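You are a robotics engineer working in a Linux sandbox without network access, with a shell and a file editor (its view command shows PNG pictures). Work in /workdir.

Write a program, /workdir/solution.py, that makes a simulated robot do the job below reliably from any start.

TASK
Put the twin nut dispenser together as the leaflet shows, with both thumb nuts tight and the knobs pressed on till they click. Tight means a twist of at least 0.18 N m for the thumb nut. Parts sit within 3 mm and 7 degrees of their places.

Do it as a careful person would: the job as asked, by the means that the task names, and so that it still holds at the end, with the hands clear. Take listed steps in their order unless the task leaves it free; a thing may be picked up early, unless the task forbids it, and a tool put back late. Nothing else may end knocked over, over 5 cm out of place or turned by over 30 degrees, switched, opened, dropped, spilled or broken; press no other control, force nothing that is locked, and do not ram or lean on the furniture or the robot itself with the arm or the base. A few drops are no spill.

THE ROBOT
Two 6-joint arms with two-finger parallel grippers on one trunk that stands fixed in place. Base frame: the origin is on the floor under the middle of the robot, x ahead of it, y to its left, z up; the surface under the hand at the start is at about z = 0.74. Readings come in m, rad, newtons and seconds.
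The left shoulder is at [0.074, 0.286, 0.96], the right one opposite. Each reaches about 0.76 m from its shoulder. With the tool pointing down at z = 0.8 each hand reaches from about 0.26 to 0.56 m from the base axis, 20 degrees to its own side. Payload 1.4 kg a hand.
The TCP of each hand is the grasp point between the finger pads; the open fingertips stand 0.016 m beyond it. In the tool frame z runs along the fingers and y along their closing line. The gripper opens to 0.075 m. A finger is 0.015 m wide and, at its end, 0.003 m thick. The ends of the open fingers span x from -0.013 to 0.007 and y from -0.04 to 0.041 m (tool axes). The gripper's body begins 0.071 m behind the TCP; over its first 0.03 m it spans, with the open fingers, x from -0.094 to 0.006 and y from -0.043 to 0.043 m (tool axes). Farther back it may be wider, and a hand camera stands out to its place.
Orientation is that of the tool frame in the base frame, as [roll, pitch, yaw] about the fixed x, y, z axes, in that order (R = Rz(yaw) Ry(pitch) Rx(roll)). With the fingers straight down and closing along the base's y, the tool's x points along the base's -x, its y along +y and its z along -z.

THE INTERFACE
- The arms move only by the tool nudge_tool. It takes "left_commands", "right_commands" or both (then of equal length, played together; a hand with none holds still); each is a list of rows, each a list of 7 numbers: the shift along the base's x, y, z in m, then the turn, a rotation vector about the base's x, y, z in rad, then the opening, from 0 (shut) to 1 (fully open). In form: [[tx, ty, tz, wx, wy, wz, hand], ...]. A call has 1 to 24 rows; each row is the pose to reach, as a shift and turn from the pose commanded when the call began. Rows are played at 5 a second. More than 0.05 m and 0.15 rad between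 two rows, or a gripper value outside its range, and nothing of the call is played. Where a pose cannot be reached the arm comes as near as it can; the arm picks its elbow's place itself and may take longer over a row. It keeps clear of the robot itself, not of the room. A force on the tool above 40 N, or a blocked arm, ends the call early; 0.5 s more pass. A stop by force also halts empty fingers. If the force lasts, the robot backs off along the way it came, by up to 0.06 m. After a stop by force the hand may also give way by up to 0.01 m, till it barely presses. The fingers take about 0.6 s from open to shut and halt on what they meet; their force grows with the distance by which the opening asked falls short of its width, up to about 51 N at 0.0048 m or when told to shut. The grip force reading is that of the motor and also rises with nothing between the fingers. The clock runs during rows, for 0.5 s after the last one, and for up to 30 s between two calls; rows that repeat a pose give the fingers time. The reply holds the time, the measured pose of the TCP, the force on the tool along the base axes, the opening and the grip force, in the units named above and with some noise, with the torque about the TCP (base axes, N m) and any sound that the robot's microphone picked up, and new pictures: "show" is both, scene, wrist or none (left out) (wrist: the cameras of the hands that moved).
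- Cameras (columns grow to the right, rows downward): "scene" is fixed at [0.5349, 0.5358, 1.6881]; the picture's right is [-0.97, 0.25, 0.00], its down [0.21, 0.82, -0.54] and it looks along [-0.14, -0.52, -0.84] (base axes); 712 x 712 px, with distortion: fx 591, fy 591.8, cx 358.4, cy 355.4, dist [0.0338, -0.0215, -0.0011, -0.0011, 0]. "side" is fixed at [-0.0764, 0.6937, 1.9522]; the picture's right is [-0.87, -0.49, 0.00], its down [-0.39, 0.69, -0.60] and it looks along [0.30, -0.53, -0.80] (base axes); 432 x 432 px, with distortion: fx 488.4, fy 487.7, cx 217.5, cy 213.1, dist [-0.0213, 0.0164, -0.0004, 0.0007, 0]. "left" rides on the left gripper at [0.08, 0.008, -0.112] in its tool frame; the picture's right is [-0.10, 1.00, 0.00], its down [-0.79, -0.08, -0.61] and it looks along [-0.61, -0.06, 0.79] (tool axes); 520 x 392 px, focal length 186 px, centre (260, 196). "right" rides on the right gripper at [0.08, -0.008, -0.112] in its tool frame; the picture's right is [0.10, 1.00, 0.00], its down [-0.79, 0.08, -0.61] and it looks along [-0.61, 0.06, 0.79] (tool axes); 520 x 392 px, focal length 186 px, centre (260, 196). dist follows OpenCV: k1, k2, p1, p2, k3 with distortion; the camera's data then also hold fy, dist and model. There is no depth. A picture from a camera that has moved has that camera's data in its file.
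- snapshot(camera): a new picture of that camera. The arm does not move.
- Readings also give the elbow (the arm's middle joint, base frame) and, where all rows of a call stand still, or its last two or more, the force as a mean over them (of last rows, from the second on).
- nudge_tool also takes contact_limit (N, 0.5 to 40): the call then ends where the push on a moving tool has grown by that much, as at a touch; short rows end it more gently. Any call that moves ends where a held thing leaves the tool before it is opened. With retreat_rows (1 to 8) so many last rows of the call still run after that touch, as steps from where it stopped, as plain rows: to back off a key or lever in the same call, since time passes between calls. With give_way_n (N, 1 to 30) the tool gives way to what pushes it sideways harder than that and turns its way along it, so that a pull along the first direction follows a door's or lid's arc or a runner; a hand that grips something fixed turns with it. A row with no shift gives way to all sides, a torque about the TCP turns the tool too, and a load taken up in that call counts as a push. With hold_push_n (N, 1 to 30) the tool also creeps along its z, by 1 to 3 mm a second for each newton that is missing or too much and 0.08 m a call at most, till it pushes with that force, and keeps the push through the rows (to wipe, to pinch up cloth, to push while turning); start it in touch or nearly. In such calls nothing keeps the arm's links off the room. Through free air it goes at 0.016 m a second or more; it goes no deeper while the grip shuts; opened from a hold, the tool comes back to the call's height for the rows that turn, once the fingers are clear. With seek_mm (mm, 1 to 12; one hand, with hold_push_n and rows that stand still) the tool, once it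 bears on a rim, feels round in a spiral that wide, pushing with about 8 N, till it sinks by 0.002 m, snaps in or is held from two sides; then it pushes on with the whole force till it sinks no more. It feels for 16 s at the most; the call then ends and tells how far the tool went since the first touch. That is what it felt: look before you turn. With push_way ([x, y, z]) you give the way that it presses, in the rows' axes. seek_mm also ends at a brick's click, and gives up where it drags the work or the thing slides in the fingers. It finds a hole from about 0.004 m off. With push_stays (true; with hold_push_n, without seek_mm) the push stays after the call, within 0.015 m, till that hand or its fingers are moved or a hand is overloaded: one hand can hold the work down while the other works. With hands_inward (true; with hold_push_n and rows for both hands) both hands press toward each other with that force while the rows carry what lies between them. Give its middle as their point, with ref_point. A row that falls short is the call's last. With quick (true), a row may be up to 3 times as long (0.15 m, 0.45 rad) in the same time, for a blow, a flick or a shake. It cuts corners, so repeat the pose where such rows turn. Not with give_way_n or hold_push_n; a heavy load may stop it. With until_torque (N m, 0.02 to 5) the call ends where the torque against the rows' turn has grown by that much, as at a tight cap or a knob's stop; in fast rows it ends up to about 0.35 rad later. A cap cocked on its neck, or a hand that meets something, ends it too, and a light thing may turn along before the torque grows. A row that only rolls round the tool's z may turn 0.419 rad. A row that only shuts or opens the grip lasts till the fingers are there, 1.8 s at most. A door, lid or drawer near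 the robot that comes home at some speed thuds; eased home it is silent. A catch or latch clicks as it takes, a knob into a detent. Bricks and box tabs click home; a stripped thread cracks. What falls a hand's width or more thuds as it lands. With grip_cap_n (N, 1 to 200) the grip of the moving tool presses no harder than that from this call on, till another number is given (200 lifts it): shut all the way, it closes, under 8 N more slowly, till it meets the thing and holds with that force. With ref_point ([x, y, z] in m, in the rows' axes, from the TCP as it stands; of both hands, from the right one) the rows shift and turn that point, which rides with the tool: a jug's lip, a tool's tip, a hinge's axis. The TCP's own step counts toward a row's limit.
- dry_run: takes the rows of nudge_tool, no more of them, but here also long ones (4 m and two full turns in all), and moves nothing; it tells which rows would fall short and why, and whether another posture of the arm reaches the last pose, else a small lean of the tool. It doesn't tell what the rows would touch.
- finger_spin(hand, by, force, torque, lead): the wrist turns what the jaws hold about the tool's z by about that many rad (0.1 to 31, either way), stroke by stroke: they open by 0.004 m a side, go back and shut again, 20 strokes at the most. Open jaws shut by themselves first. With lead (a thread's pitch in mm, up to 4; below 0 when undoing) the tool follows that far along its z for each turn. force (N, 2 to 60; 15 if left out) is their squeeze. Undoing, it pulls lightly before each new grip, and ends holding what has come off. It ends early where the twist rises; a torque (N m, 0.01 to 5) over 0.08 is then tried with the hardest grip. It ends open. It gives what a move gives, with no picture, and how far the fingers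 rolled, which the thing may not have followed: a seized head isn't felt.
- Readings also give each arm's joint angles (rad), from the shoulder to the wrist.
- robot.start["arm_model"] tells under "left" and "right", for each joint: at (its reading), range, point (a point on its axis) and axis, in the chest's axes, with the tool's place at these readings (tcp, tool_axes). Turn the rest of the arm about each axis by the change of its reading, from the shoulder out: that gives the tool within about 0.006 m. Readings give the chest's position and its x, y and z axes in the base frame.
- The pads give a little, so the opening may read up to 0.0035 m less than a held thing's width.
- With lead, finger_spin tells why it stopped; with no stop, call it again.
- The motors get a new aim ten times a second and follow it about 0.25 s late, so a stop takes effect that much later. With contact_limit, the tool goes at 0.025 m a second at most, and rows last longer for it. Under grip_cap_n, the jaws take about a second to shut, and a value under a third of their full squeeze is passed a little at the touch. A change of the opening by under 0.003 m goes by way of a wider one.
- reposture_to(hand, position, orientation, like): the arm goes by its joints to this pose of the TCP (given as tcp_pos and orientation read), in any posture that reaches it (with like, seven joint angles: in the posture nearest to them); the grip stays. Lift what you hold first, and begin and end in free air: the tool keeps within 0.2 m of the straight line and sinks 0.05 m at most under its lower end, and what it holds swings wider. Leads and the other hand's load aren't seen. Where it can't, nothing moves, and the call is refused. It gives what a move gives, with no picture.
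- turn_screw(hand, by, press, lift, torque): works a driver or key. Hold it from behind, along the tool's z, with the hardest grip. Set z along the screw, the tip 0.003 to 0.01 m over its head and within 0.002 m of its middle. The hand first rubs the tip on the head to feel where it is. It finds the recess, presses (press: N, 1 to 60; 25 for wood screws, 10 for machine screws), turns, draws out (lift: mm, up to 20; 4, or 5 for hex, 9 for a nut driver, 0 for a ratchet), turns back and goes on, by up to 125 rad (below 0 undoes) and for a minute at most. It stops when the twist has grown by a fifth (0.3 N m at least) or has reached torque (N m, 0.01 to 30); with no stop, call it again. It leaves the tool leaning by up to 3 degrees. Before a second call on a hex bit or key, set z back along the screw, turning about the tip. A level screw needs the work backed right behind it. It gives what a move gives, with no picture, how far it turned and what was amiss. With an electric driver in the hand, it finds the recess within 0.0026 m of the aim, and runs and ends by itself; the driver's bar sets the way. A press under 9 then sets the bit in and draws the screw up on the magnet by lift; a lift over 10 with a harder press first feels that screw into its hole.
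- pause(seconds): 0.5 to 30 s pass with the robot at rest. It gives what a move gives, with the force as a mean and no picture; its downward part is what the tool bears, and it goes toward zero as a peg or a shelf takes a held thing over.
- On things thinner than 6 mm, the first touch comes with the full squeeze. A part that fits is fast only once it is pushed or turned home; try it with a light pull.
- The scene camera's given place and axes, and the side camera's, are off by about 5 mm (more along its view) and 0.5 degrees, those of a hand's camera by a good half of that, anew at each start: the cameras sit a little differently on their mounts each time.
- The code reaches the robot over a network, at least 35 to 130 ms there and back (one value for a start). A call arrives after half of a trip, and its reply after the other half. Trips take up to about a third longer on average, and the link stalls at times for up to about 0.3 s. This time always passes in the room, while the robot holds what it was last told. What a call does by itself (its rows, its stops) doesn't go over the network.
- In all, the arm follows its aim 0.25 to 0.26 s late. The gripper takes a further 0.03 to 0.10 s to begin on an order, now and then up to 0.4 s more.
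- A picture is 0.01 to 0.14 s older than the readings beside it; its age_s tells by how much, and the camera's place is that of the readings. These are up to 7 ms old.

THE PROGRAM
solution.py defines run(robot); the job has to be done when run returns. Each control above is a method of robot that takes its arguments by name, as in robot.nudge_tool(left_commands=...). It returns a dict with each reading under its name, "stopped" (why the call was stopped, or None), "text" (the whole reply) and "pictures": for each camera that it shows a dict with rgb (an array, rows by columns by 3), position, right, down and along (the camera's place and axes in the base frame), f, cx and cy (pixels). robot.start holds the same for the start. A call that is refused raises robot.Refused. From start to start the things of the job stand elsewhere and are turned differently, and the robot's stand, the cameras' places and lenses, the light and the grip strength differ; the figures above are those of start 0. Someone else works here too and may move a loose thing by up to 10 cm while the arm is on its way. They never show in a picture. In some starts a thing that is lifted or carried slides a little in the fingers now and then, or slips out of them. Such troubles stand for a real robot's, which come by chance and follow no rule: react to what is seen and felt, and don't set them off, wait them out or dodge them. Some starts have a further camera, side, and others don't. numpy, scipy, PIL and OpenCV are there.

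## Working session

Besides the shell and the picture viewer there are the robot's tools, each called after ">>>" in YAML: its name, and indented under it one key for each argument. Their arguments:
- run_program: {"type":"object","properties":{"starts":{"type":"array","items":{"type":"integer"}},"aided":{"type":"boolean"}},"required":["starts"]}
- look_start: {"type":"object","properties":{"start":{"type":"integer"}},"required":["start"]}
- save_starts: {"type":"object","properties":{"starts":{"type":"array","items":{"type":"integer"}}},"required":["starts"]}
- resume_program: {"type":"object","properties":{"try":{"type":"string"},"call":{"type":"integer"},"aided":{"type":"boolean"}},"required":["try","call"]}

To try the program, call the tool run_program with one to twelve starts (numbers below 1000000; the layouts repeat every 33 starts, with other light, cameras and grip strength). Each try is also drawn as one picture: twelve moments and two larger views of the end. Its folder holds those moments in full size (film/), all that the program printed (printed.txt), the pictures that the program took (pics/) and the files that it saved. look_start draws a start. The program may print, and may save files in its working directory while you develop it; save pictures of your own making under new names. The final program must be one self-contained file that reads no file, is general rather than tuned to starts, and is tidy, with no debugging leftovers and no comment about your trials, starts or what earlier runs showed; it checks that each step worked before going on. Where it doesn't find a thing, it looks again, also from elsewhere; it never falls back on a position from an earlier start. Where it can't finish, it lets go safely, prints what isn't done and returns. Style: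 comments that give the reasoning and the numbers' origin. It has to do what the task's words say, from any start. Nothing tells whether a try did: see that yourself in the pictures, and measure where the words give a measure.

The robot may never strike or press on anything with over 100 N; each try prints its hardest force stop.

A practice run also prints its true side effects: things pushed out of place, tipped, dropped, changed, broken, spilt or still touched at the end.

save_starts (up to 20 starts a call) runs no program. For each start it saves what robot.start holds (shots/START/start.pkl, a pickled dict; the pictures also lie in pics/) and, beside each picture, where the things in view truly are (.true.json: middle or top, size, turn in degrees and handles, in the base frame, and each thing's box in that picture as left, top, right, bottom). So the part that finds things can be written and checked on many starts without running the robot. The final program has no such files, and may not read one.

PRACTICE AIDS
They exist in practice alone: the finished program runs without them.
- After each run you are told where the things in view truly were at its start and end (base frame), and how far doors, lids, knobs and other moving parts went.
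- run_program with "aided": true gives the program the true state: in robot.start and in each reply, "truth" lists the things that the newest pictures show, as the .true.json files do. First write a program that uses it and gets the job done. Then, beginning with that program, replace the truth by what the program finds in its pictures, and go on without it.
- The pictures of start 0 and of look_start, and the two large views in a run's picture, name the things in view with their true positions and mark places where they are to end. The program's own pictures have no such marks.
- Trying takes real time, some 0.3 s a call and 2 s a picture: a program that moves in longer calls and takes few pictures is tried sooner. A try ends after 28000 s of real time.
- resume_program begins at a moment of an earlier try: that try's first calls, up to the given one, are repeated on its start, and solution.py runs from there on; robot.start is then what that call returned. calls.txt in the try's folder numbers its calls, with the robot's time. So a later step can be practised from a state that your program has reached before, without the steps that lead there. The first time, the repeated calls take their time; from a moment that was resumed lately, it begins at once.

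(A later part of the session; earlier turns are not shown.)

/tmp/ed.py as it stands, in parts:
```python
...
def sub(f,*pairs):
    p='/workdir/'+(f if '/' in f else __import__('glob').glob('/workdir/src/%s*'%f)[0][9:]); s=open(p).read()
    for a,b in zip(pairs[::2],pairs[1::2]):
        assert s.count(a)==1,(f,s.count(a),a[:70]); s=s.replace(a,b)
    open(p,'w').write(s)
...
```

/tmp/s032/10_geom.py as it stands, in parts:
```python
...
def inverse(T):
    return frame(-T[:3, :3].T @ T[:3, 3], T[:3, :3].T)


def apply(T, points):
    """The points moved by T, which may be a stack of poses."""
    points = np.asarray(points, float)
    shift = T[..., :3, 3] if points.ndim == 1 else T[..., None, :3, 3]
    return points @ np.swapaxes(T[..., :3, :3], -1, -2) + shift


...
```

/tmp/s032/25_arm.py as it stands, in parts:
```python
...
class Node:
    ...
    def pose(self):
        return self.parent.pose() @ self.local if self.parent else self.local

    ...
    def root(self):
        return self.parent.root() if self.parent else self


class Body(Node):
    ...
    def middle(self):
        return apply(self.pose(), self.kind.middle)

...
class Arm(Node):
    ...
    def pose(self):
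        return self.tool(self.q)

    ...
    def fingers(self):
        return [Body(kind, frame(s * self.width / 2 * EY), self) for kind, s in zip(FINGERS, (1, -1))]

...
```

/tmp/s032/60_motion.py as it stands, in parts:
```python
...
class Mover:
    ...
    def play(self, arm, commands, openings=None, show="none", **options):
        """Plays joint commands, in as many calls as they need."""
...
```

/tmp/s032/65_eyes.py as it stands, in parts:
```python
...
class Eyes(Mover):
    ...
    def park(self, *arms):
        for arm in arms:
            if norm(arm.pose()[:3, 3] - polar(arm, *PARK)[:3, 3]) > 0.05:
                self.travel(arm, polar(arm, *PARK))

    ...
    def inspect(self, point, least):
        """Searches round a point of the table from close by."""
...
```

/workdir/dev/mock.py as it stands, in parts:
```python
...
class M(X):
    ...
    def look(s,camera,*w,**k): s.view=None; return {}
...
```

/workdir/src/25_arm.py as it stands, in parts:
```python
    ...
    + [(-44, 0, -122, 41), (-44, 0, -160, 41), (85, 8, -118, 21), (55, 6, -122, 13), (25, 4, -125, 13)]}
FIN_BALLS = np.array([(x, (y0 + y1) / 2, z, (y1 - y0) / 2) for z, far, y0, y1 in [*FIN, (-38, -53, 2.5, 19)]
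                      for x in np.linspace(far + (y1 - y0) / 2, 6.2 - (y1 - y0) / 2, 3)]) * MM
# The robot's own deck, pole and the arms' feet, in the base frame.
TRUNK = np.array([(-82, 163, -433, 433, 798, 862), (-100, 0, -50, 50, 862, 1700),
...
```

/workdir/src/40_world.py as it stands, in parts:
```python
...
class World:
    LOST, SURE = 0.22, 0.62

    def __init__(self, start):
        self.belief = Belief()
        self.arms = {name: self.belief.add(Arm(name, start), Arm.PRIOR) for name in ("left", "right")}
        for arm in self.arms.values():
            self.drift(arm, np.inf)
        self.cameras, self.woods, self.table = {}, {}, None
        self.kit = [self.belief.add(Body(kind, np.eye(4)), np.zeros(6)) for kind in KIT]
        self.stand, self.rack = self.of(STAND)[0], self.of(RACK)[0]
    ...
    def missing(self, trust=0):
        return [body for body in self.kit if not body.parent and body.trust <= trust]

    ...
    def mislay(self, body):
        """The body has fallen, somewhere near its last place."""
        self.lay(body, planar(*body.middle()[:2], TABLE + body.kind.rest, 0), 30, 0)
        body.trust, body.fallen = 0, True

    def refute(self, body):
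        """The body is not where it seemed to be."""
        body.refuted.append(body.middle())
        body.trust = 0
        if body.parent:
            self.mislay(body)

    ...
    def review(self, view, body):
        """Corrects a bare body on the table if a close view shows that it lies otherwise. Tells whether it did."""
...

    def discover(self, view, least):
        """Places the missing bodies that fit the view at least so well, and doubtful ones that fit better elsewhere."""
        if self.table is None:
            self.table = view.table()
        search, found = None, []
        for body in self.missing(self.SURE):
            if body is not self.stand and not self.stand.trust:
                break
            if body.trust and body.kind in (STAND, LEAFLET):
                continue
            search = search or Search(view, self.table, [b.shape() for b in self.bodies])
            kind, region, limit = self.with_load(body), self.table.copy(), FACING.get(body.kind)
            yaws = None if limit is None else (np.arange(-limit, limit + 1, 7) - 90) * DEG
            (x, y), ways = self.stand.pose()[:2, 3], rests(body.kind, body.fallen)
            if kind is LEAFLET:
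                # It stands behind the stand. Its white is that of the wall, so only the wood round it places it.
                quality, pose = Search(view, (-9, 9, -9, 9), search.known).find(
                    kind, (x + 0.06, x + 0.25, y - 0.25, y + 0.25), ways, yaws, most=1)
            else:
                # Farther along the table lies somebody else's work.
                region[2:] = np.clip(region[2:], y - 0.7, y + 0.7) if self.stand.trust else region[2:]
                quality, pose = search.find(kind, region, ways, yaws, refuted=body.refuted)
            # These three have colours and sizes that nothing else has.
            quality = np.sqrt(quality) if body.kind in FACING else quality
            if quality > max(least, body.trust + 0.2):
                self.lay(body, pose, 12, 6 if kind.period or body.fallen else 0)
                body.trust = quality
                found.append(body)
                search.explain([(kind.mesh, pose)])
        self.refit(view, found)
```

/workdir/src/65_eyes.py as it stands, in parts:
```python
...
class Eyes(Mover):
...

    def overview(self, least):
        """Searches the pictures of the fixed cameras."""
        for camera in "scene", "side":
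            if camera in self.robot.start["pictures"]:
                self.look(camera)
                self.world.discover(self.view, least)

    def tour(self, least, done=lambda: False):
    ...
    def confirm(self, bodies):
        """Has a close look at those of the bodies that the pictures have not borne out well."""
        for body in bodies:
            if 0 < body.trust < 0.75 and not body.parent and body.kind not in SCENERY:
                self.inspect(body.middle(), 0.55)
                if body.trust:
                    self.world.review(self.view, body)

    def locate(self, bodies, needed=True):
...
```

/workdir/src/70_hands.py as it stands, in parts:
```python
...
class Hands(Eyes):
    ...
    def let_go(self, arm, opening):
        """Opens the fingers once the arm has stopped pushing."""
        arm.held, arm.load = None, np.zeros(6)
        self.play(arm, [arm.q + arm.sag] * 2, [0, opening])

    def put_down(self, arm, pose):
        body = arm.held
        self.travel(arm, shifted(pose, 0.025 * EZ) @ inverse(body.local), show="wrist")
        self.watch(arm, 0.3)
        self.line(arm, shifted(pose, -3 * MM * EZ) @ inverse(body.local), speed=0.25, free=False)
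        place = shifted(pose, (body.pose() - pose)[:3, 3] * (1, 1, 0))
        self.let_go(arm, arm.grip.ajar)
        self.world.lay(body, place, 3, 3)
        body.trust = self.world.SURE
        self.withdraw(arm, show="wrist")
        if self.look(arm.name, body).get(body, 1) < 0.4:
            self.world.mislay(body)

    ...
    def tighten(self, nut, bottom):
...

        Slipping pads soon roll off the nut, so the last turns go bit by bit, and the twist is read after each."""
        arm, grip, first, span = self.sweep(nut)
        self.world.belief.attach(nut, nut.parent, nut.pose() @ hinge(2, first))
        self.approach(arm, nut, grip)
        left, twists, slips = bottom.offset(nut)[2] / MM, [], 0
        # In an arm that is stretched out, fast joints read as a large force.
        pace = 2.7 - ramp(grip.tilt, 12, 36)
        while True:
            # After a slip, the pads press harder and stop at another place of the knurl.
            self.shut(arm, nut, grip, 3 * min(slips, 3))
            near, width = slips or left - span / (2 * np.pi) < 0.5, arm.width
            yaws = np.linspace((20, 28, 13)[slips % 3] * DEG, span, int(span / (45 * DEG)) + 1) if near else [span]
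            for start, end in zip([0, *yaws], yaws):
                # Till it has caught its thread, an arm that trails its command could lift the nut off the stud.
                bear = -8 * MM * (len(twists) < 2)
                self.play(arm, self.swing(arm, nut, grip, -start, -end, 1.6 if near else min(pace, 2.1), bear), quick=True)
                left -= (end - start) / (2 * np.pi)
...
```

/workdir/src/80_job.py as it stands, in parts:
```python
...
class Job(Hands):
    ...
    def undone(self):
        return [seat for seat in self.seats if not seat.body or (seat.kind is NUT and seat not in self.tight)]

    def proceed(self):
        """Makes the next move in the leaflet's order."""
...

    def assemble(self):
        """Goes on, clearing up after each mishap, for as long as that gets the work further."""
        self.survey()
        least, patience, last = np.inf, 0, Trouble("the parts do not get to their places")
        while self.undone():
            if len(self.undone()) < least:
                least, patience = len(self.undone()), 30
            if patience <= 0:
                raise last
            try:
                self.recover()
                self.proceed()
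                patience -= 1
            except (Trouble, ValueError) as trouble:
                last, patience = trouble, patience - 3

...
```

```bash
cd /workdir; cat src/60_motion.py; cat src/35_search.py
```

```text
# ------------------------------------------------------------------ moving

# Commands stay inside the joints' ranges, and short of the straight elbow.
COMMANDS = np.maximum(LIMITS[:, 0] + 0.004, (-9, -9, 0.28, -9, -9, -9)), LIMITS[:, 1] - 0.004
# The joints' turn (rad) in one row at the usual speed.
PACE = np.array([0.1, 0.1, 0.13, 0.16, 0.16, 0.16])
# The most that a joint is taken to sag (rad): should the hand be blocked instead, that pushes with about 10 N.
SAG = np.array([0.06, 0.07, 0.07, 0.15, 0.15, 0.15])
SUBSETS = [np.flatnonzero([k >> j & 1 for j in range(6)]) for k in range(1, 64)]


def row_lengths(arm, q, shift, turn):
    """The tool's steps between readings q, in rows that may shift and turn by so much."""
    tools = links(arm.side, q)[5]
    shifts = np.linalg.norm(np.diff(tools[:, :3, 3], axis=0), axis=1)
    turns = Rotation.from_matrix(tools[1:, :3, :3] @ tools[:-1, :3, :3].transpose(0, 2, 1)).magnitude()
    return np.maximum(shifts / shift, turns / turn)


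class Trouble(Exception):
    """A step did not work out."""


class Mover:
    """Moves the arms through readings, and keeps the world's picture up to date."""

    def __init__(self, robot, world):
        self.robot, self.world = robot, world
        self.reply, self.pictures, self.heard = robot.start, dict(robot.start["pictures"]), ""

    def send(self, commands, openings, **options):
        """One call that plays joint commands and openings, both given arm by arm."""
        rows = {arm.name + "_commands": self.rows(arm, commands[arm], openings[arm]).tolist() for arm in commands}
        try:
            self.reply = self.robot.nudge_tool(**rows, **options)
        except self.robot.Refused as refusal:
            raise Trouble("a move was refused (%s)" % refusal)
        self.world.read(self.reply)
        self.pictures = dict(self.reply.get("pictures") or {})
        self.heard += str(self.reply.get("heard", ""))
        for arm in commands:
            arm.command, arm.opening = commands[arm][-1], openings[arm][-1]
        if self.reply["stopped"] or "out of reach" in self.reply["text"]:
            self.world.read(self.robot.pause(seconds=0.5))
            for arm in commands:
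                arm.command, arm.astray, arm.balked = arm.q + arm.sag, True, (*arm.balked, arm.q)
            raise Trouble(self.reply["stopped"] or "the arm fell short")
        if any(arm.held and not arm.holds() for arm in commands):
            raise Trouble("the fingers are empty")

    @staticmethod
    def rows(arm, commands, openings):
        tools = links(arm.side, np.vstack([arm.command, *commands]))[5]
        steps = np.array([difference(T, tools[0]) for T in tools])
        for before, step in zip(steps, steps[1:]):
            # Past half a turn, the rotation vector has to grow on instead of flipping over.
            if before[3:] @ step[3:] < -4:
                step[3:] *= 1 - 2 * np.pi / norm(step[3:])
        return np.c_[steps[1:], np.clip(np.asarray(openings) / OPEN, 0, 1)]

    def play(self, arm, commands, openings=None, show="none", **options):
        """Plays joint commands, in as many calls as they need."""
        scale = 3 if options.get("quick") else 1
        openings = np.broadcast_to(arm.opening if openings is None else openings, len(commands))
        commands = np.vstack([arm.command, *np.clip(commands, *COMMANDS)])
        parts = np.ceil(row_lengths(arm, commands, 0.048 * scale, 0.146 * scale) + 1e-9).astype(int)
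        commands = np.vstack([np.linspace(a, b, n + 1)[1:] for a, b, n in zip(commands, commands[1:], parts)])
        openings = np.repeat(openings, parts)
        while len(commands):
            # Rotation vectors lie the farther apart the longer they are.
            turns = self.rows(arm, commands[:24], openings[:24])[:, 3:6]
            long = np.linalg.norm(np.diff(turns, axis=0), axis=1) > 0.149 * scale
            count = long.argmax() + 1 if long.any() else len(turns)
            if 8 < count < len(commands) < count + 3:
                count -= 3
            self.send({arm: commands[:count]}, {arm: openings[:count]}, show=show if count == len(commands) else "none", **options)
            commands, openings = commands[count:], openings[count:]

    @staticmethod
    def paced(arm, stations, speed):
        """Readings row by row along straight lines between the stations; speed is a share of the most allowed."""
        fine = np.vstack([between(a, b, 0.02) for a, b in zip(stations, stations[1:])])
        steps = np.maximum(row_lengths(arm, fine, 0.036, 0.105), (abs(np.diff(fine, axis=0)) / PACE).max(1))
        time = np.r_[0, np.cumsum(steps / speed + 1e-9)]
        # The first and the last row are the shorter, to ease the arm in and out.
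        count = int(np.ceil(time[-1] + (time[-1] > 1.5)))
        weights = np.ones(count)
        weights[[0, -1]] = 0.5 if count > 2 else 1
        ticks = np.cumsum(weights) / weights.sum() * time[-1]
        return np.array([np.interp(ticks, time, joint) for joint in fine.T]).T

    @staticmethod
    def led(arm, path):
        """Commands for a path of readings: each joint's leads by its friction, in the way that it has to go."""
        commands, place, ways = [], arm.q.copy(), np.zeros(6)
        for q in path:
            moving = abs(q - place) > 1.5e-3
            ways, place = np.where(moving, np.sign(q - place), ways), np.where(moving, q, place)
            commands.append(place + ways * arm.band + arm.sag + arm.load)
        return np.array(commands)

    @staticmethod
    def learn(arm, ways):
        """A joint that came to rest in free air, going one way, shows its sag plus or minus its friction."""
        for j in np.flatnonzero(ways):
            h = np.array([1, ways[j]])
            miss = np.clip(arm.command[j] - arm.q[j] - arm.sag[j] - ways[j] * arm.band[j], -2 * BAND[j], 2 * BAND[j])
            # A miss of twice the friction cannot be put down to that: the sag has changed with the posture.
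            P = arm.doubt[j] + np.diag([0.12 if abs(miss) < 2 * BAND[j] else 0.5, 0.08]) ** 2 * BAND[j] ** 2
            gain = P @ h / (h @ P @ h + SCATTER[j] ** 2)
            arm.sag[j] = np.clip(arm.sag[j] + gain[0] * miss, -SAG[j], SAG[j])
            arm.band[j] = np.clip(arm.band[j] + gain[1] * miss, 0.5 * BAND[j], 1.8 * BAND[j])
            arm.doubt[j] = P - np.outer(gain, h @ P)

    def follow(self, arm, stations, speed=1.0, free=True, **options):
        path = np.vstack([arm.q, self.paced(arm, [arm.q, *stations], speed)])
        commands = self.led(arm, path[1:])
        # A picture is a little older than the readings, so the arm has to be at rest before it.
        self.play(arm, np.vstack([commands, commands[-1]]) if "show" in options else commands, **options)
        last = path[-1] - path[-2]
        self.learn(arm, free * np.sign(last) * (abs(last) > 1.5e-3))

    def regain(self, arm):
        """Finds the commanded pose again: swung to and fro, the joints trail it by as much one way as the other."""
        middle, lags = np.clip(arm.command, LIMITS[:, 0] + 0.12, LIMITS[:, 1] - 0.12), []
        for way in 1, -1, 1, -1, 1:
            self.play(arm, middle + way * np.outer((0, 0.02, 0.035), (1, -1, 1, -1, 1, 1)))
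            lags.append(arm.command - arm.q)
        arm.command, arm.sag, arm.astray = arm.command - np.mean(lags[1:], 0), np.zeros(6), False

    def line(self, arm, *goals, speed=0.4, **options):
        """Takes the tool straight through true poses."""
        poses = [nudged(a, difference(b, a) * t) for a, b in zip([arm.pose(), *goals], goals) for t in np.linspace(0.2, 1, 5)]
        self.follow(arm, np.clip(arm.solve(np.array(poses))[0], *COMMANDS), speed, **options)

    def steer(self, arm, goal, held, slack, stroke=None, gap=0.0, tries=4):
        """Takes a pose that rides on the tool (held) to within slack of a goal; tells how far from it that was.

        A joint that moves stops a little off its aim, so only those joints move that mend more than they spoil.
        With a stroke (joint turns), it is the end of that stroke that counts, and the pose waits a gap above it."""
        first = None
        for _ in range(tries):
            pose = arm.pose() @ held
            J, M = arm.steering(pose), np.eye(6)
            if stroke is not None:
                M[:, 2] = -(J @ stroke) / (J @ stroke)[2]
                M[2, 2] = 1
            miss = M @ step_of(inverse(goal) @ pose) - (0, 0, gap, 0, 0, 0)
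            first = norm(miss[:3]) if first is None else first
            miss, J = miss / slack, M @ J / slack[:, None]
            best, change = miss @ miss - 0.5, np.zeros(6)
            for joints in SUBSETS:
                A = J[:, joints]
                turn = np.linalg.solve(A.T @ A + np.eye(len(joints)) * 60, -A.T @ miss)
                cost = np.sum((miss + A @ turn) ** 2) + np.sum((A * SCATTER[joints]) ** 2) + 60 * turn @ turn
                if cost < best:
                    best, change = cost, turn @ np.eye(6)[joints]
            if miss @ miss < 1.5 or abs(change).max() < 1.5e-3:
                break
            self.follow(arm, [arm.q + change], 0.3)
        return first

    def travel(self, arm, goal, opening=None, **options):
        """Takes the tool to a true pose, round all that stands in the way."""
        load = (arm.held.kind, arm.held.local) if arm.held else None
        stations, lack = route(Room(self.world, arm), arm.q, arm.solve(goal)[0], max(arm.width, opening or 0), load)
        if lack > 0.018:
            raise Trouble("no free way for the %s arm" % arm.name)
        # A slower arm cuts its corners less.
        self.follow(arm, stations, 1 - 0.6 * ramp(lack, 0.003, 0.012), openings=opening, **options)

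    def withdraw(self, arm, distance=0.045, **options):
        """Takes the open fingers away from what they held, along the clearest line."""
        T, room = arm.pose(), Room(self.world, arm)
        ways = [way / norm(way) for way in (EZ, EZ - T[:3, 2], -T[:3, 2], 0.01 * EZ - T[:3, 2] * (1, 1, 0))]

        def worth(way):
            q, spare = arm.solve(np.array([shifted(T, t * distance * way) for t in (0.2, 0.4, 0.7, 1)]))
            return np.minimum(room.clearance(q, arm.width), 0.01).sum() - 0.02 * min(strain(q, spare).max() / 4, 1)

        self.line(arm, shifted(T, distance * max(ways, key=worth)), speed=0.5, **options)

    def both(self, goals, **options):
        """Takes the two empty hands straight to their goals, high over the table."""
        ends = {arm: angles(arm.side, goal)[0] for arm, goal in zip(self.world.arms.values(), goals)}
        count = max(len(self.paced(arm, [arm.q, q], 1)) for arm, q in ends.items())
        commands = {arm: self.led(arm, np.linspace(arm.q, q, count + 1)[1:]) for arm, q in ends.items()}
        for rows in np.array_split(np.arange(count), 1 + count // 22):
            self.send({arm: commands[arm][rows] for arm in ends}, {arm: [OPEN] * len(rows) for arm in ends},
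                      **(options if rows[-1] == count - 1 else {"show": "none"}))

    def fingers(self, arm, opening, **options):
        self.play(arm, [arm.command], opening, **options)


# ------------------------------------------------------------------ finding parts

def colours(view, kind, pose, others):
    """The share of a part's visible surface that has its colour in the picture, and the share that is visible."""
    local = apply(inverse(view.T) @ pose, kind.specks + 0.08 * (kind.middle - kind.specks))
    pixels = view.pixels(local)
    framed = view.inside(pixels) & (local[:, 2] > 0.01)
    depth, _, stuff, owner = cast(view, [(kind.mesh, pose), *others, *view.blockers], pixels[framed])
    clear = CLEAR in kind.speck_stuff
    if clear:
        stuff[owner < 0], owner[owner < 0] = CLEAR, 0
    shown = (owner == 0) & (stuff != VAGUE)
    looks = [view.looks[s][v, u] for s, (u, v) in zip(stuff[shown], np.rint(pixels[framed][shown]).astype(int))]
    # Another thing that shows through a clear part speaks neither for it nor against it.
    looks += [0.5] * np.sum(clear & (owner > 0) & (depth > local[framed, 2]))
    return np.mean(looks) if looks else 0, len(looks) / len(local)


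def apron(kind, rest):
    """Points of the table just round a part that lies so, and the outward direction at each."""
    foot = cv2.convexHull((apply(rest, kind.mesh.points)[:, :2] / MM).astype(np.float32))[:, 0] * MM
    foot = np.vstack([foot, foot[0]])
    way = np.r_[0, np.cumsum(np.linalg.norm(np.diff(foot, axis=0), axis=1))]
    points = np.array([np.interp(np.arange(24) / 24 * way[-1], way, column) for column in foot.T]).T
    out = (np.roll(points, -1, 0) - np.roll(points, 1, 0))[:, ::-1] * (1, -1)
    out /= np.linalg.norm(out, axis=1, keepdims=True)
    return np.c_[points + 0.009 * out, np.zeros(24)], np.c_[out, np.zeros(24)]


def credit(place, refuted):
    """A place counts for less each time that a part has been sought there in vain."""
    return 0.7 ** sum(norm(place - other) < 0.015 for other in refuted)


# Moved like this, these parts look nearly the same; the plate shifts by one of its square holes.
RIVALS = {STAND.name: hinge(2, [np.pi]), WHEEL.name: hinge(2, [np.pi]), HOUSING.name: hinge(2, [np.pi / 2]),
          PLATE.name: [at(x, 0, 0) for x in (-2 * STATION, 2 * STATION)]}


class Search:
    """Looks for a part in what the known shapes leave of a view: first by colours, all over the table,
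    then by edges at the likeliest places."""

    HIDDEN = 0.35

    def __init__(self, view, table, known):
        self.view, self.known = view, []
        self.looks = np.zeros((YELLOW + 1, *view.size[::-1]), np.float16)
        for stuff, look in view.looks.items():
            self.looks[stuff] = look
        self.pixels = np.mgrid[1:view.size[1]:3, 1:view.size[0]:3][::-1].transpose(1, 2, 0)
        x, y, _ = view.at_height(self.pixels.reshape(-1, 2), TABLE).T
        self.hide((x < table[0]) | (x > table[1]) | (y < table[2]) | (y > table[3]), (BLACK, WHITE, METAL, CLEAR))
        self.explain(view.blockers)
        self.known = []
        self.explain(known)

    def hide(self, mask, materials):
        """Makes these of the grid's pixels count neither for nor against a guess."""
        mask = np.pad(np.kron(mask.reshape(self.pixels.shape[:2]), np.ones((3, 3), np.uint8)), (0, 2))
        mask = cv2.dilate(mask[:self.view.size[1], :self.view.size[0]], np.ones((3, 3))) > 0
        for stuff in materials:
            self.looks[stuff, mask] = self.HIDDEN

    def explain(self, shapes):
        self.known += shapes
        stuff = np.concatenate([cast(self.view, shapes, part, None)[2] for part in np.array_split(self.pixels.reshape(-1, 2), 8)])
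        self.hide((stuff != NOTHING) & (stuff != CLEAR), self.view.looks)
        self.hide(stuff == CLEAR, (WHITE, METAL, CLEAR, WOOD))

    def look(self, points, stuff):
        local = apply(inverse(self.view.T), points).astype(np.float32)
        pixels = np.rint(self.view.pixels(local))
        inside = self.view.inside(pixels, 0) & (local[..., 2] > 0.01)
        u, v = np.moveaxis(np.where(inside[..., None], pixels, 0).astype(int), -1, 0)
        return np.where(inside, self.looks[stuff, v, u], self.HIDDEN)

    def guesses(self, kind, rest, yaws, region):
        """Poses on the table that put the part on its colours and wood before it, with their scores."""
        step = np.clip(kind.radius / 22, 0.004, 0.007)
        cells = np.mgrid[region[0]:region[1]:step, region[2]:region[3]:step, TABLE:1][..., 0].transpose(1, 2, 0)
        rest = shifted(rest, -apply(rest, kind.specks).mean(0) * (1, 1, 0))
        specks, (table, outward) = apply(rest, kind.specks), apron(kind, rest)
        coloured = self.look(cells + specks.mean(0), np.bincount(kind.speck_stuff).argmax()) > 0.5
        cells = cells[cv2.dilate(np.uint8(coloured), np.ones((2 * int(0.5 * kind.radius / step) + 1,) * 2)) > 0]
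        for mesh, pose in self.known:
            local = apply(inverse(pose), cells + 6 * MM * EZ)
            cells = cells[((local < mesh.low + MM) | (local > mesh.high - 3 * MM)).any(1)]
        found = []
        for turn in hinge(2, yaws) if len(cells) else ():
            near = cells[self.look(cells[:, None] + apply(turn, specks[:8]), kind.speck_stuff[:8]).mean(1) > 0.3]
            round_it = near[:, None] + apply(turn, table)
            facing = ((self.view.T[:3, 3] - round_it) * apply(turn, outward)).sum(2) > -0.02
            score = (0.65 * self.look(near[:, None] + apply(turn, specks), kind.speck_stuff).mean(1)
                     + 0.35 * (self.look(round_it, WOOD) * facing).sum(1) / np.maximum(facing.sum(1), 1))
            for _ in range(4):
                if len(score) and score.max() > 0.42:
                    found.append((score.max(), shifted(turn @ rest, near[score.argmax()])))
                    score[np.linalg.norm(near - near[score.argmax()], axis=1) < 0.6 * kind.radius] = 0
        return found

    def check(self, kind, pose):
        """Moves a guess onto the picture's edges. Gives how well it fits there, from 0 to 1, and that pose."""
        view = self.view
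        turn = np.clip(0.5 / kind.radius, 5, 8) if kind.period or pose[2, 2] < 0.9 else 0
        sd = spread((4, 4, 0), 0) if kind is LEAFLET else spread(np.array([1, 1, 0]) * (4 + 50 * kind.radius), (0, 0, turn))
        for sigmas in (6, 4, 2.5)[kind.radius < 0.08:], (1.5,):
            outline, pivot = Outline(view, kind.mesh, pose, self.known), apply(pose, kind.middle)
            if outline.length[outline.plain].sum() < 20:
                return 0, pose
            step = anneal(lambda s, sigma: outline.rate(view, s, pivot, sigma), np.diag(sd ** 2), sigmas, 96)
            pose, sd = frame(pivot) @ stepped(step) @ shifted(pose, -pivot), sd / 3
        outline.update(view, pose)
        colour, visible = colours(view, kind, pose, self.known)
        return outline.support(view) * ramp(colour, 0.1, 0.6) * ramp(visible, 0.1, 0.6), pose

    def settle(self, kind, pose):
        """Like check, but also tries the poses that the part is easily taken for."""
        moves = [np.eye(4), *(RIVALS.get(kind.name, []) if abs(pose[2, 2]) > 0.9 else [])]
        return max((self.check(kind, pose @ move) for move in moves), key=lambda entry: entry[0])

    def find(self, kind, region, ways, yaws=None, most=8, refuted=()):
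        """How well the likeliest pose of a part that lies in one of these ways fits, and that pose."""
        found = [(0, 0, None)]
        for rest in ways:
            period = kind.period if abs(rest[2, 2]) > 0.9 else 2 * np.pi
            step = min(15 * DEG, 0.02 / kind.radius)
            guesses, tried = self.guesses(kind, rest, np.arange(0, period or step, step) if yaws is None else yaws, region), []
            for score, pose in sorted(guesses, key=lambda guess: -guess[0]):
                specks = apply(pose, kind.specks[:12])
                if len(tried) < most and all(np.linalg.norm(specks[:, None] - other, axis=2).min(1).max() > 0.25 * kind.radius
                                             or norm(specks.mean(0) - other[:12].mean(0)) > 0.5 * kind.radius for other in tried):
                    tried.append(apply(pose, kind.specks))
                    quality, pose = self.check(kind, pose)
                    weight = ramp(score, 0.2, 0.8) * credit(apply(pose, kind.middle), refuted)
                    found.append((quality * weight, weight, pose))
        quality, weight, pose = max(found, key=lambda entry: entry[0])
        if quality and kind.name in RIVALS:
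            quality, pose = self.settle(kind, pose)
            quality *= weight
        return quality, pose
```

```bash
cd /workdir; cat dev/ed.py; cat dev/ex.py | head -80; sed -n 1,125p src/20_parts.py
```

```text
import sys
def sub(f,*pairs):
    p='/workdir/'+(f if '/' in f else __import__('glob').glob('/workdir/src/%s*'%f)[0][9:]); s=open(p).read()
    for a,b in zip(pairs[::2],pairs[1::2]):
        assert s.count(a)==1,(f,s.count(a),a[:70]); s=s.replace(a,b)
    open(p,'w').write(s)
def cut(f,a,b,new):
    """replace from the line starting a up to (not including) b"""
    p='/workdir/'+(f if '/' in f else __import__('glob').glob('/workdir/src/%s*'%f)[0][9:]); s=open(p).read()
    assert s.count(a)==1,(f,s.count(a),a); i=s.index(a); j=s.index(b,i+len(a)) if b else len(s)
    open(p,'w').write(s[:i]+new+s[j:])
from harness import *
import resource
U=np.array([1e3]*3+[1/DEG]*3)
def f(v,n=1): return '['+' '.join(('%.'+str(n)+'f')%x for x in v)+']'
class X(Job):
    resumed=False; until=None; seat=None
    def true(s,b):
        c=[t for t in things(s.robot) if KIND.get(t['name']) is b.kind] if s.robot.truth else []
        c=[t for t in c if norm(np.array(t['centre'])-b.middle())<.04]
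        return min(c,key=lambda t:norm(np.array(t['centre'])-b.middle())) if c else None
    def err(s,b):
        t,ts=s.true(b),s.true(s.world.stand)
        if not t: return ''
        if not ts or b is s.world.stand or not b.parent: return 'e-t(abs) %s'%f((b.middle()-t['centre'])*1e3)
        TS=true_bodies([ts])[0][1]; p=apply(inverse(TS),t['centre'])
        return 'e-t %s tilt %s'%(f((apply(inverse(s.world.stand.pose()),b.middle())-p)*1e3),t['tilt'])
    def look(s,camera,*watched,**o):
        B=list(s.world.bodies); seen=super().look(camera,*watched,**o)
        cv2.imwrite('v%03d_%s.jpg'%(s.robot.n,camera),draw(s.view,s.world.bodies,1.6 if camera in s.world.arms else 1.3,txt=s.robot.n,sup=seen)[...,::-1])
        with open('looks.pkl','ab') as fl: pickle.dump((s.robot.n,camera,s.view.T,[(a.name,a.q,a.width,a.errors) for a in s.world.arms.values()],[(b.kind.name,b.pose(),isinstance(b.parent,Arm),seen.get(b)) for b in s.world.bodies]),fl)
        gone=[b.kind.name for b in B if b not in s.world.bodies]
        if gone: say('   ',s.robot.n,camera,'LOST',gone)
        if watched:
            b=watched[0]; say('   ',s.robot.n,'look',*['%s %.2f'%(x.kind.name.split()[-1],seen.get(x,-1)) for x in watched],'off '+f(s.seat.offset(b)*U) if s.seat else '',s.err(b))
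        return seen
    def steer(s,arm,*a,**k):
        n=s.robot.n; r=super().steer(arm,*a,**k)
        if s.robot.n>n and not hasattr(s,'twists'): say('   ',s.robot.n,'steer',s.robot.n-n,'from %.1f'%(r*1e3),f(s.seat.offset(arm.held)*U) if s.seat and arm.held else f(step_of(inverse(a[0])@arm.pose())*U))
        return r
    def pick(s,arm,body,grip):
        s.seat=None; say('  pick',body.kind.name,arm.name,'tilt',grip.tilt,'w %.1f'%(grip.width*1e3),'at',f(body.middle(),3),'trust %.2f'%body.root().trust)
        super().pick(arm,body,grip); say('    width %.1f'%(arm.width*1e3),'in hand',f(difference(body.local,inverse(grip.T))*U))
    def put_down(s,arm,pose): s.seat=None; say('  put down',f(pose[:3,3],3)); super().put_down(arm,pose)
    def insert(s,arm,seat): s.seat=seat; super().insert(arm,seat)
    def enter(s,arm,seat,*a):
        r=super().enter(arm,seat,*a); say('   ',s.robot.n,'enter',r,f(seat.offset(arm.held)*U)); return r
    def rub(s,arm,*a):
        n,o=s.robot.n,s.seat.offset(arm.held); r=super().rub(arm,*a)
        if s.robot.n>n: say('   ',n,'RUB from',f(o*U),'rounds',s.robot.n-n,r,f(s.seat.offset(arm.held)*U))
        return r
    def press(s,arm,seat,*a):
        r=super().press(arm,seat,*a); say('   ',s.robot.n,'press',r,f(seat.offset(arm.held)*U),s.reply[arm.name+'_wrist_force']); return r
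    def sweep(s,nut):
        s.seat=None; r=super().sweep(nut); say('  sweep',r[0].name,r[1].tilt,r[3]/DEG); return r
    def play(s,arm,c,openings=None,**k):
        super().play(arm,c,openings,**k)
        if k.get('quick') and openings is None: s.twists.append('%.2f'%s.reply[arm.name+'_moment'][2])
        elif k.get('quick'): s.twists.append('|')
    def guard(s,fn,*a):
        try: return fn(*a)
        except Trouble as t: say('  TROUBLE',s.robot.n,t); s.troubles.append('%d %s'%(s.robot.n,str(t)[:60])); raise
    def recover(s): s.guard(super().recover)
    def advance(s,seats):
        checkpoint(s,seats[0].kind.name)
        if seats[0].kind is s.until: raise KeyboardInterrupt
        s.guard(super().advance,seats)
    def screw(s,seat):
        checkpoint(s,'screw'); s.twists=[]
        try: s.guard(super().screw,seat)
        finally: say('    twists',*s.twists); del s.twists
        say('    nut',f(seat.body.local[:3,3]*1e3),s.err(seat.body))
    def survey(s):
        if not s.resumed: super().survey(); say('survey',*['%s:%d'%(b.kind.name.split()[-1][:4],b.trust*100) for b in s.world.kit if not b.parent],'table',s.world.table)
    def leave(s,arm,seat): say('    leave'); super().leave(arm,seat)
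    def sink(s,arm,seat):
        r=super().sink(arm,seat); say('    sink',r,f(seat.offset(arm.held)*U),'' if r else 'sag '+f(arm.sag*1e3,0)+' band '+f(arm.band*1e3,0)); return r
    def rake(s,body): say('  rake',body.kind.name,f(body.middle(),3)); r=super().rake(body); say('  raked',r); return r
    def draw(s,arm,body,pose,drag): s.seat=None; say('  draw',f(drag,3)); super().draw(arm,body,pose,drag)
    def inspect(s,p,least): say('  inspect',f(p,3),least); super().inspect(p,least)
    def set_aside(s,body,*a): say('  set aside',body.kind.name); return super().set_aside(body,*a)
    def face_front(s): checkpoint(s,'turn'); s.seat=None; s.guard(super().face_front); say('    stand',f(s.world.stand.pose()[:2,3],3),'%.0f'%(yaw_of(s.world.stand.pose())/DEG),s.true(s.world.stand))
    def grasp_for(s,poses): r=super().grasp_for(poses); say('  twirl',r[0].name,r[1].tilt,r[1].width,r[2],'of',len(poses),f(poses[0][:2,3],3),f(poses[-1][:2,3],3)); return r
    def follow(s,arm,st,*a,**k):
        super().follow(arm,st,*a,**k)
        if arm.load.any() and arm.held: say('   ',s.robot.n,'push',f(s.seat.offset(arm.held)*U),s.reply[arm.name+'_wrist_force'])
        elif arm.load.any(): say('   ',s.robot.n,'lag',f(difference(arm.tool(st[-1]),arm.pose())*U),'wrench',f(np.linalg.solve(arm.steering(frame(s.world.stand.pose()[:3,3])).T,arm.load*STIFFNESS)),s.reply[arm.name+'_wrist_force'],s.reply[arm.name+'_moment'],'w %.1f'%(arm.width*1e3))
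    def regain(s,arm): c=arm.command-arm.q; super().regain(arm); say('   ',s.robot.n,'regain')
def audit(s):
    T=things(s.robot) if s.robot.truth else []; S=[t for t in T if t['name']=='dispenser stand']
    if S:


# ------------------------------------------------------------------ the kit
# Sizes are in mm, measured by fitting these models to pictures of the kit. Each part's axes are those that it
# has in the finished dispenser, seen from the front: x to the right, y to the back, z up from its underside.

ALONG_Y = turned(-90 * DEG * EX)
STUD, STATION = 118, 48
DECK, POST_TOP, PLATE_TOP, STUD_TOP = 16, 88, 98, 110


def stand_solids():
    yield stack(BLACK, [(269.5, 112, 3.5), (269.5, 112, DECK - 1.2), (267, 109.5, DECK)], 0, -11.6)
    for s in -1, 1:
        yield stack(ORANGE, [(22, 72, DECK), (22, 52, POST_TOP)], s * STUD)
        yield lathe(METAL, [(3, POST_TOP), (3, STUD_TOP - 1), (2, STUD_TOP)], s * STUD, n=16)
        yield lathe(BLACK, [(27.5, DECK), (27.5, 22.7), (23.4, 22.7), (23.4, DECK)], s * STATION, tube=True)
        yield stack(BLACK, [(61, 11, DECK), (61, 11, 26), (57, 7, 26), (57, 7, DECK)], s * STATION, -57, True)


def plate_solids():
    for s in -1, 1:
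        yield loft(METAL, *[rectangle(85, 54, z, s * 42.5) for z in (0, 9.8)],
                   *[rectangle(33.2, 33.2, z, s * STATION) for z in (9.8, 0)], tube=True)
        yield loft(METAL, *[rectangle(46, 54, z, s * 108, n=16) for z in (0, 9.8)],
                   *[circle(3.6, z, s * STUD, n=16) for z in (9.8, 0)], tube=True)


def housing_solids():
    yield stack(BLACK, [(27, 27, 0), (31.8, 31.8, 2), (31.8, 31.8, 23), (57.8, 47.8, 23), (57.8, 47.8, 36)])
    yield block(VAGUE, -25, 25, -20, 20, 36, 37)
    # The notched walls, section by section; their top is chamfered on the outside.
    top = [(-28.9, 61.4), (-27.4, 63.3), (-7.7, 63.3), (-6.6, 61.4), (-4.31, 57.2), (-4.3, 45.8)]
    sections = [np.array([(x, 19.9, 36), (x, 23.9, 36), (x, 23.9, min(z - 0.01, 61.4)), (x, 22.4 if z > 62 else 23.9, z),
                          (x, 19.9, z)]) for x, z in top + [(-x, z) for x, z in top[::-1]]]
    side = [rectangle(w, 39.8, z, 24.9 + w / 2) for w, z in ((4, 36), (4, 61.4), (2.5, 63.3))]
    for T in hinge(2, [0, np.pi]):
        yield placed(loft(BLACK, *sections), T)
        yield placed(loft(BLACK, *side), T)


def wheel_solids():
    """The wheel's origin is on its shaft, in the middle of the vanes."""
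    solids = [lathe(WHITE, [(2.8, -44.7), (4.1, -43.2), (4.1, -18.2)], n=16), lathe(WHITE, [(4.1, 18.2), (4.1, 27.2)], n=16),
              lathe(BLUE, [(7.8, -18.2), (7.8, 18.2)], n=16)]
    solids += [placed(block(BLUE, -19.8, 19.8, -1.3, 1.3, -18.2, 18.2), turned(k * 60 * DEG * EZ)) for k in range(3)]
    return [placed(solid, ALONG_Y) for solid in solids]


def hopper_solids():
    yield stack(CLEAR, [(64.8, 54.2, 0), (64.8, 54.2, 7.3), (85.5, 55.3, 39.4), (85.5, 55.3, 103.8)])
    yield stack(WHITE, [(85.8, 55.4, 103.8), (85.8, 55.4, 108.1), (85, 54.6, 108.1), (85, 54.6, 103.8)], tube=True)


def lid_solids(colour):
    yield stack(colour, [(74, 43.6, 0), (78.2, 47.8, 2), (78.2, 47.8, 8.5), (87.5, 56.7, 8.5), (87.5, 56.7, 11.8),
                         (35, 12.8, 11.8), (35, 12.8, 26.7), (33.4, 11.2, 27.7)])


def ticket_solids(colour):
    yield block(colour, -27.1, 27.1, -1.7, 1.7, 0, 42)
    yield block(YELLOW, 1.2, 23.7, -1.75, 0, 15.5, 37.2)


def leaflet_solids():
    """An A3 sheet that leans back by 30 degrees, and the foot that it stands on."""
    yield placed(block(WHITE, -210, 210, 0, 3, 0, 298), hinge(0, -30 * DEG, (0, 0, 2)))
    yield block(VAGUE, -210, 210, 10, 190, 0, 3)
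    yield stack(VAGUE, [(300, 170, 3), (300, 10, 200)], 0, 125)


class Kind:
    """A part's shape, and the boxes (x0, x1, y0, y1, z0, z1) that the robot keeps clear of.

    period is the turn about z after which it looks the same (0: it is round); rest is the height of its origin
    where it is laid out."""

    def __init__(self, name, solids, boxes=None, period=360, rest=0):
        self.name, self.solids, self.period, self.rest = name, list(solids), period * DEG, rest * MM
        self.mesh = Mesh(*self.solids)
        self.boxes = np.array(boxes).reshape(-1, 3, 2) * MM if boxes else np.c_[self.mesh.low, self.mesh.high][None]
        self.middle = (self.mesh.low + self.mesh.high) / 2
        self.radius = norm(self.mesh.high - self.mesh.low) / 2
        self.specks, self.speck_stuff = self.mesh.specks(48)


STAND = Kind("stand", stand_solids(), [
    (-135, 135, -68, 45, 0, 16), (-78, 78, -63, 28, 16, 26), (107, 129, -36, 36, 16, 52), (-129, -107, -36, 36, 16, 52),
    (107, 129, -31, 31, 52, 88), (-129, -107, -31, 31, 52, 88), (115, 121, -3, 3, 88, 110), (-121, -115, -3, 3, 88, 110)])
PLATE = Kind("bridge plate", plate_solids(), period=180)
CUP = Kind("cup", [lathe(WHITE, [(22, 0), (22.4, 8), (27.25, 41.6), (24.7, 41.6), (20, 4)], n=32)], period=0)
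NUT = Kind("thumb nut", [lathe(BLACK, [(12.8, 5.4), (12.8, 15.4), (3.2, 15.9), (3.2, 5.4)], tube=True),
                         lathe(WOOD, [(6.9, 0), (6.9, 5.4)], n=16)], period=0)
HOUSING = Kind("housing", housing_solids(), [
    (-15, 15, -15, 15, 0, 23), (-29, 29, -24, 24, 23, 40), (-29, -25, -24, 24, 40, 63), (25, 29, -24, 24, 40, 63),
    (-29, 29, -24, -20, 40, 63), (-29, 29, 20, 24, 40, 63)], 180)
WHEEL = Kind("paddle wheel", wheel_solids(), [(-20, 20, -19, 19, -18, 18), (-4, 4, -45, 27, -4, 4)], rest=17.8)
KNOB = Kind("knob", [lathe(ORANGE, [(15, 0), (15, 12.1), (13.3, 12.6), (13.3, 17.1), (12.6, 18)])], period=0)
HOPPER = Kind("hopper", hopper_solids(),
              [(-33, 33, -28, 28, 0, 10), (-38, 38, -28, 28, 10, 24), (-43, 43, -28, 28, 24, 108)], 180)
LID_BOXES = [(-38, 38, -23, 23, 0, 8), (-44, 44, -28.5, 28.5, 8, 12), (-17, 17, -6, 6, 12, 27)]
RED_LID = Kind("red lid", lid_solids(RED), LID_BOXES, 180)
GREEN_LID = Kind("green lid", lid_solids(GREEN), LID_BOXES, 180)
RED_TICKET = Kind("red ticket", ticket_solids(RED))
GREEN_TICKET = Kind("green ticket", ticket_solids(GREEN))
RACK = Kind("ticket rack", [block(VAGUE, -77, 77, -18, -3, 0, 18), block(VAGUE, -77, 77, 3, 18, 0, 18)])
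LEAFLET = Kind("leaflet", leaflet_solids(), [(-210, 210, 0.577 * z, 190, z, z + 26) for z in range(0, 260, 26)])
TICKETS, LIDS = (RED_TICKET, GREEN_TICKET), (RED_LID, GREEN_LID)


def lying(kind, tip, spin=0):
    """A part on the table with its middle over the origin, spun about its z and then tipped about x (degrees)."""
    T = hinge(0, tip * DEG) @ hinge(2, spin * DEG)
    return shifted(T, -apply(T, kind.middle) * (1, 1, 0) - apply(T, kind.mesh.points)[:, 2].min() * EZ)


# The other ways in which parts come to rest after a fall. The cup's and the nut's angles are those of their flanks.
TOPPLED = {kind: [lying(kind, *turn) for turn in turns] for kind, turns in {
    CUP: [(83,), (180,)], NUT: [(42.5,), (90,), (180,)], KNOB: [(90,), (180,)], HOUSING: [(90,), (90, 90), (180,)],
    HOPPER: [(90,), (90, 90)], RED_TICKET: [(90,), (-90,)], GREEN_TICKET: [(90,), (-90,)]}.items()}


def rests(kind, fallen):
    """The ways in which a part may lie on the table. A ticket cannot stand there."""
    return [frame(kind.rest * EZ)] * (kind not in TICKETS) + (TOPPLED.get(kind, []) if fallen else [])
```

```bash
cd /workdir/dev; cat > /tmp/e1.py <<'EOF'
from ed import *
sub('25', '''FIN_BALLS = np.array([(x, (y0 + y1) / 2, z, (y1 - y0) / 2) for z, far, y0, y1 in [*FIN, (-38, -53, 2.5, 19)]
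                      for x in np.linspace(far + (y1 - y0) / 2, 6.2 - (y1 - y0) / 2, 3)]) * MM
''', '''# At its root, a finger's far edge juts out to the whole width of the hand.
FIN_BALLS = np.array([(x, (y0 + y1) / 2, z, (y1 - y0) / 2) for z, far, y0, y1 in [*FIN, (-38, -53, 2.5, 19)]
                      for x in np.linspace(far + (y1 - y0) / 2, 6.2 - (y1 - y0) / 2, 3)]
                     + [(x, y, z, r) for x, z, r in ((-64, -52, 10), (-78, -58, 9), (-88, -58, 9)) for y in (11, 19)]) * MM
''')
sub('70', '''        self.play(arm, [arm.q + arm.sag] * 2, [0, opening])
''', '''        self.play(arm, [arm.q + arm.sag] * 2, [0, opening])
        # Fingers that still squeeze have caught something else between their roots, and would carry it off.
        while arm.squeeze > 5 and arm.opening + MM < arm.width < OPEN - 4 * MM:
            self.fingers(arm, min(arm.width + 0.01, OPEN))
''')
sub('40', '''    LOST, SURE = 0.22, 0.62
''', '''    LOST, SEEN, SURE = 0.22, 0.62, 0.75
''', '''        for body in self.missing(self.SURE):
''', '''        for body in self.missing(self.SURE):
            if body.trust and self.clashes(body):
                self.refute(body)
''', '''body.trust + 0.2):''', '''body.trust + 0.15):''',
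'''    def discover(self, view, least):
''', '''    def clashes(self, body):
        """Whether the middle of a part on the table lies in another one. Then it is a piece of that, wrongly seen."""
        others = [b for b in self.bodies if b.root() is not body and b.kind not in SCENERY and b.root().trust >= body.trust
                  and not isinstance(b.root(), Arm)]
        gaps = [abs(apply(inverse(b.pose()), body.middle()) - box.mean(1)) - np.diff(box)[:, 0] / 2
                for b in others for box in b.kind.boxes]
        return body.kind not in FACING and any(gap.max() < 4 * MM for gap in gaps)

    def discover(self, view, least):
''')
sub('70', 'body.trust = self.world.SURE', 'body.trust = self.world.SEEN')
sub('65', '''            if 0 < body.trust < 0.75 and not body.parent and body.kind not in SCENERY:
                self.inspect(body.middle(), 0.55)
                if body.trust:
                    self.world.review(self.view, body)
''', '''            if 0 < body.trust < World.SURE and not body.parent and body.kind not in SCENERY:
                self.inspect(body.middle(), 0.55)
                # One that is still in doubt is sought once more. A clear hopper never shows well.
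                if body.trust and not self.world.review(self.view, body) and body.trust < World.SEEN:
                    if not body.refuted and not body.fallen and body.kind not in (HOPPER, STAND):
                        self.world.refute(body)
''', '''    def overview(self, least):
        """Searches the pictures of the fixed cameras."""
        for camera in "scene", "side":
            if camera in self.robot.start["pictures"]:
                self.look(camera)
                self.world.discover(self.view, least)
''', '''    def fixed_cameras(self):
        return [camera for camera in ("scene", "side") if camera in self.robot.start["pictures"]]

    def overview(self, least):
        """Searches the pictures of the fixed cameras."""
        for camera in self.fixed_cameras():
            self.look(camera)
            self.world.discover(self.view, least)
''')
sub('80', '''    def assemble(self):
''', '''    def whole(self):
        """Sees, with the hands clear, that the lids are still on: they rest on all the rest, and go first if that is
        knocked. A seated lid fits by 0.6 or more, an empty place not at all."""
        self.park(*self.world.arms.values())
        views = [self.look(camera) for camera in self.fixed_cameras()]

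        def gone(body):
            return max((seen[body] for seen in views if body in seen), default=1) < 0.2

        lids = [seat.body for seat in self.seats if seat.kind in LIDS and gone(seat.body)]
        for body in lids + [lid.parent for lid in lids if gone(lid.parent)]:
            self.world.mislay(body)
        return not lids

    def assemble(self):
''', '''        while self.undone():
''', '''        while True:
''', '''                self.proceed()
                patience -= 1
''', '''                if self.undone():
                    self.proceed()
                elif self.whole():
                    return
                patience -= 1
''')
EOF
python3 /tmp/e1.py 2>&1 || (cd /workdir/dev && PYTHONPATH=. python3 /tmp/e1.py); grep -n "SURE\|SEEN" ../src/*.py *.py | cut -c1-170; sed -n 1,200p mock.py
```

```text
../src/40_world.py:15:    LOST, SEEN, SURE = 0.22, 0.62, 0.75
../src/40_world.py:222:        for body in self.missing(self.SURE):
../src/65_eyes.py:84:            if 0 < body.trust < World.SURE and not body.parent and body.kind not in SCENERY:
../src/65_eyes.py:87:                if body.trust and not self.world.review(self.view, body) and body.trust < World.SEEN:
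../src/70_hands.py:88:        body.trust = self.world.SEEN
from ex import *
from t_plan import setup
class Refused(Exception): pass
class Mock:
    Refused=Refused
    def __init__(s,st):
        s.start=load(st); s.n=0; s.t=0; s.truth={}; s.last=s.start; s.nl=0
    def bind(s,j):
        s.j=j; s.cmd={n:a.told.copy() for n,a in j.world.arms.items()}; s.q={n:a.q.copy() for n,a in j.world.arms.items()}; s.w={n:OPEN for n in s.q}; s.turns=0; s.rng=np.random.default_rng(0); s.worst=(9,)
    def nudge_tool(s,left_commands=None,right_commands=None,show='none',quick=False,grip_cap_n=None):
        r={'stopped':None,'pictures':{},'text':''}; s.n+=1; j=s.j
        for n,rows in(('left',left_commands),('right',right_commands)):
            a=j.world.arms[n]
            if rows:
                R=np.array(rows); assert 1<=len(R)<=24 and np.isfinite(R).all(); D=np.diff(np.vstack([np.zeros(7),R]),axis=0); k=3 if quick else 1
                assert np.linalg.norm(D[:,:3],axis=1).max()<=.05*k and np.linalg.norm(D[:,3:6],axis=1).max()<=.15*k,'row too long'
                s.t+=.2*len(R)+.6; Q=[]
                for row in R:
                    c,spare=angles(a.side,nudged(s.cmd[n],row[:6]))
                    if spare<-1e-4 or (c<LIMITS[:,0]).any() or (c>LIMITS[:,1]).any(): say('  SHORT',s.n,spare,c); j.troubles.append('short %d'%s.n)
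                    b=BAND+SCATTER*s.rng.standard_normal(6); s.q[n]=np.where(abs(c-s.q[n])>b,c-np.sign(c-s.q[n])*b,s.q[n]); Q.append(s.q[n])
                s.cmd[n]=nudged(s.cmd[n],R[-1,:6]); s.w[n]=max(R[-1,6]*OPEN,j.gw if R[-1,6]==0 else 0)
                if a.held and a.held.kind is KNOB and j.seat and j.seat.offset(a.held)[2]<.003: r['heard']='snap'
                s.turns+=norm(R[-1,3:6])*(quick and R[-1,6]==0)
            T=links(a.side,s.q[n])[5]; r[n+'_tcp_pos']=T[:3,3]; r[n+'_orientation']=Rotation.from_matrix(T[:3,:3]).as_euler('xyz'); r[n+'_width']=s.w[n]
            r[n+'_moment']=[0,0,.4*(s.turns>6.3*2*np.pi)]; r[n+'_wrist_force']=[0,0,0]; r[n+'_grasp_force']=10
        r['time_s']=s.t; s.last=r; return r
class M(X):
    gw=0
    def look(s,camera,*w,**k): s.view=None; return {}
    def survey(s):
        if s.resumed: return
        [s.world.view(n,s.robot.start['pictures'][n]) for n in s.world.arms]; s.both([polar(arm,*PARK) for arm in s.world.arms.values()])
    def locate(s,b,needed=True):
        for x in b:
            if x.middle()[2]>.5 and not x.parent: x.trust=1
    def shut(s,arm,body,grip,*a): s.gw=grip.width; super().shut(arm,body,grip,*a)
    def sink(s,arm,seat): super().sink(arm,seat); return True
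    def sweep(s,nut): r=super().sweep(nut); s.span=r[3]; return r
    def advance(s,seats):
        for x in seats:
            for b in s.world.of(x.kind):
                if b not in s.world.bodies and b.middle()[2]<.5 and not x.body: b.parent,b.local=x.parent,x.local; x.body=b; return
        s.guard(Job.advance,s,seats)
    def face_front(s): s.guard(Job.face_front,s)
    def screw(s,seat): s.twists=[]; s.robot.turns=0; s.guard(Job.screw,s,seat)
def brief():
    import re; out=[]
    for l in open('log.txt'):
        m=re.match(r'  pick (.*) (left|right) tilt (-?\d+)',l)
        if m: out.append(m[1].split()[-1][:3]+'.'+m[2][0]+m[3])
        elif 'put down' in l: out[-1]+='>'
        elif 'twirl' in l: out.append('T('+' '.join(l.split()[1:7])+')')
        elif 'set aside' in l: out.append('A')
        elif 'raked' in l: out.append('RAKE'+l.split()[1][0])
        elif ' draw' in l: out.append('D'+l[6:-1].replace(' ',','))
    return ' '.join(out)
World.review=lambda *a:False
def perturb(j,seed):
    """Someone moves one loose part by up to 10 cm, onto a free place of the table."""
    rng=np.random.default_rng(seed); w=j.world; B=[b for b in j.lying()]
    while 1:
        b=B[rng.integers(len(B))]; a=rng.uniform(0,6.28); T=shifted(b.pose(),rng.uniform(.05,.1)*np.array([np.cos(a),np.sin(a),0]))
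        F=footprint(b.kind,T); O=KDTree(np.vstack([footprint(x.kind,x.pose()) for x in w.bodies if x is not b]))
        if O.query(F)[0].min()>.015 and F[:,0].min()>w.table[0]+.01: b.local=T; return '%s>%s'%(b.kind.name,f(T[:2,3],3))
if __name__=='__main__':
  for a in sys.argv[1:]:
    d='/tmp/m'+a.replace(':','_'); os.makedirs(d,exist_ok=True); os.chdir(d); open('log.txt','w'); note=''
    if ':' in a:
        run,n=a.split(':'); r=Mock(0); j=M(r); vars(j).update(ckpt(run,int(n))); j.resumed=True
        for x in j.world.arms.values(): x.command=x.q.copy(); x.sag*=0; x.band=BAND.copy(); x.squeeze=10
    else:
        st=int(a.split('+')[0]); j0=setup(st); r=Mock(st); j=M(r); vars(j).update({k:v for k,v in vars(j0).items() if k!='robot'})
        if '+' in a: note=perturb(j,int(a.split('+')[1])*100+st)
    r.bind(j); j.troubles=[]; t0=time.time()
    try: j.assemble(); j.finish(); msg='DONE'
    except Trouble as t: msg='FAILED '+str(t)
    print(a,msg,sum(s.body is not None for s in j.seats),'t %.0f calls %d cpu %.0f'%(r.t,r.n,time.time()-t0),note,sorted(set(j.troubles))[:5],brief(),flush=True)
```

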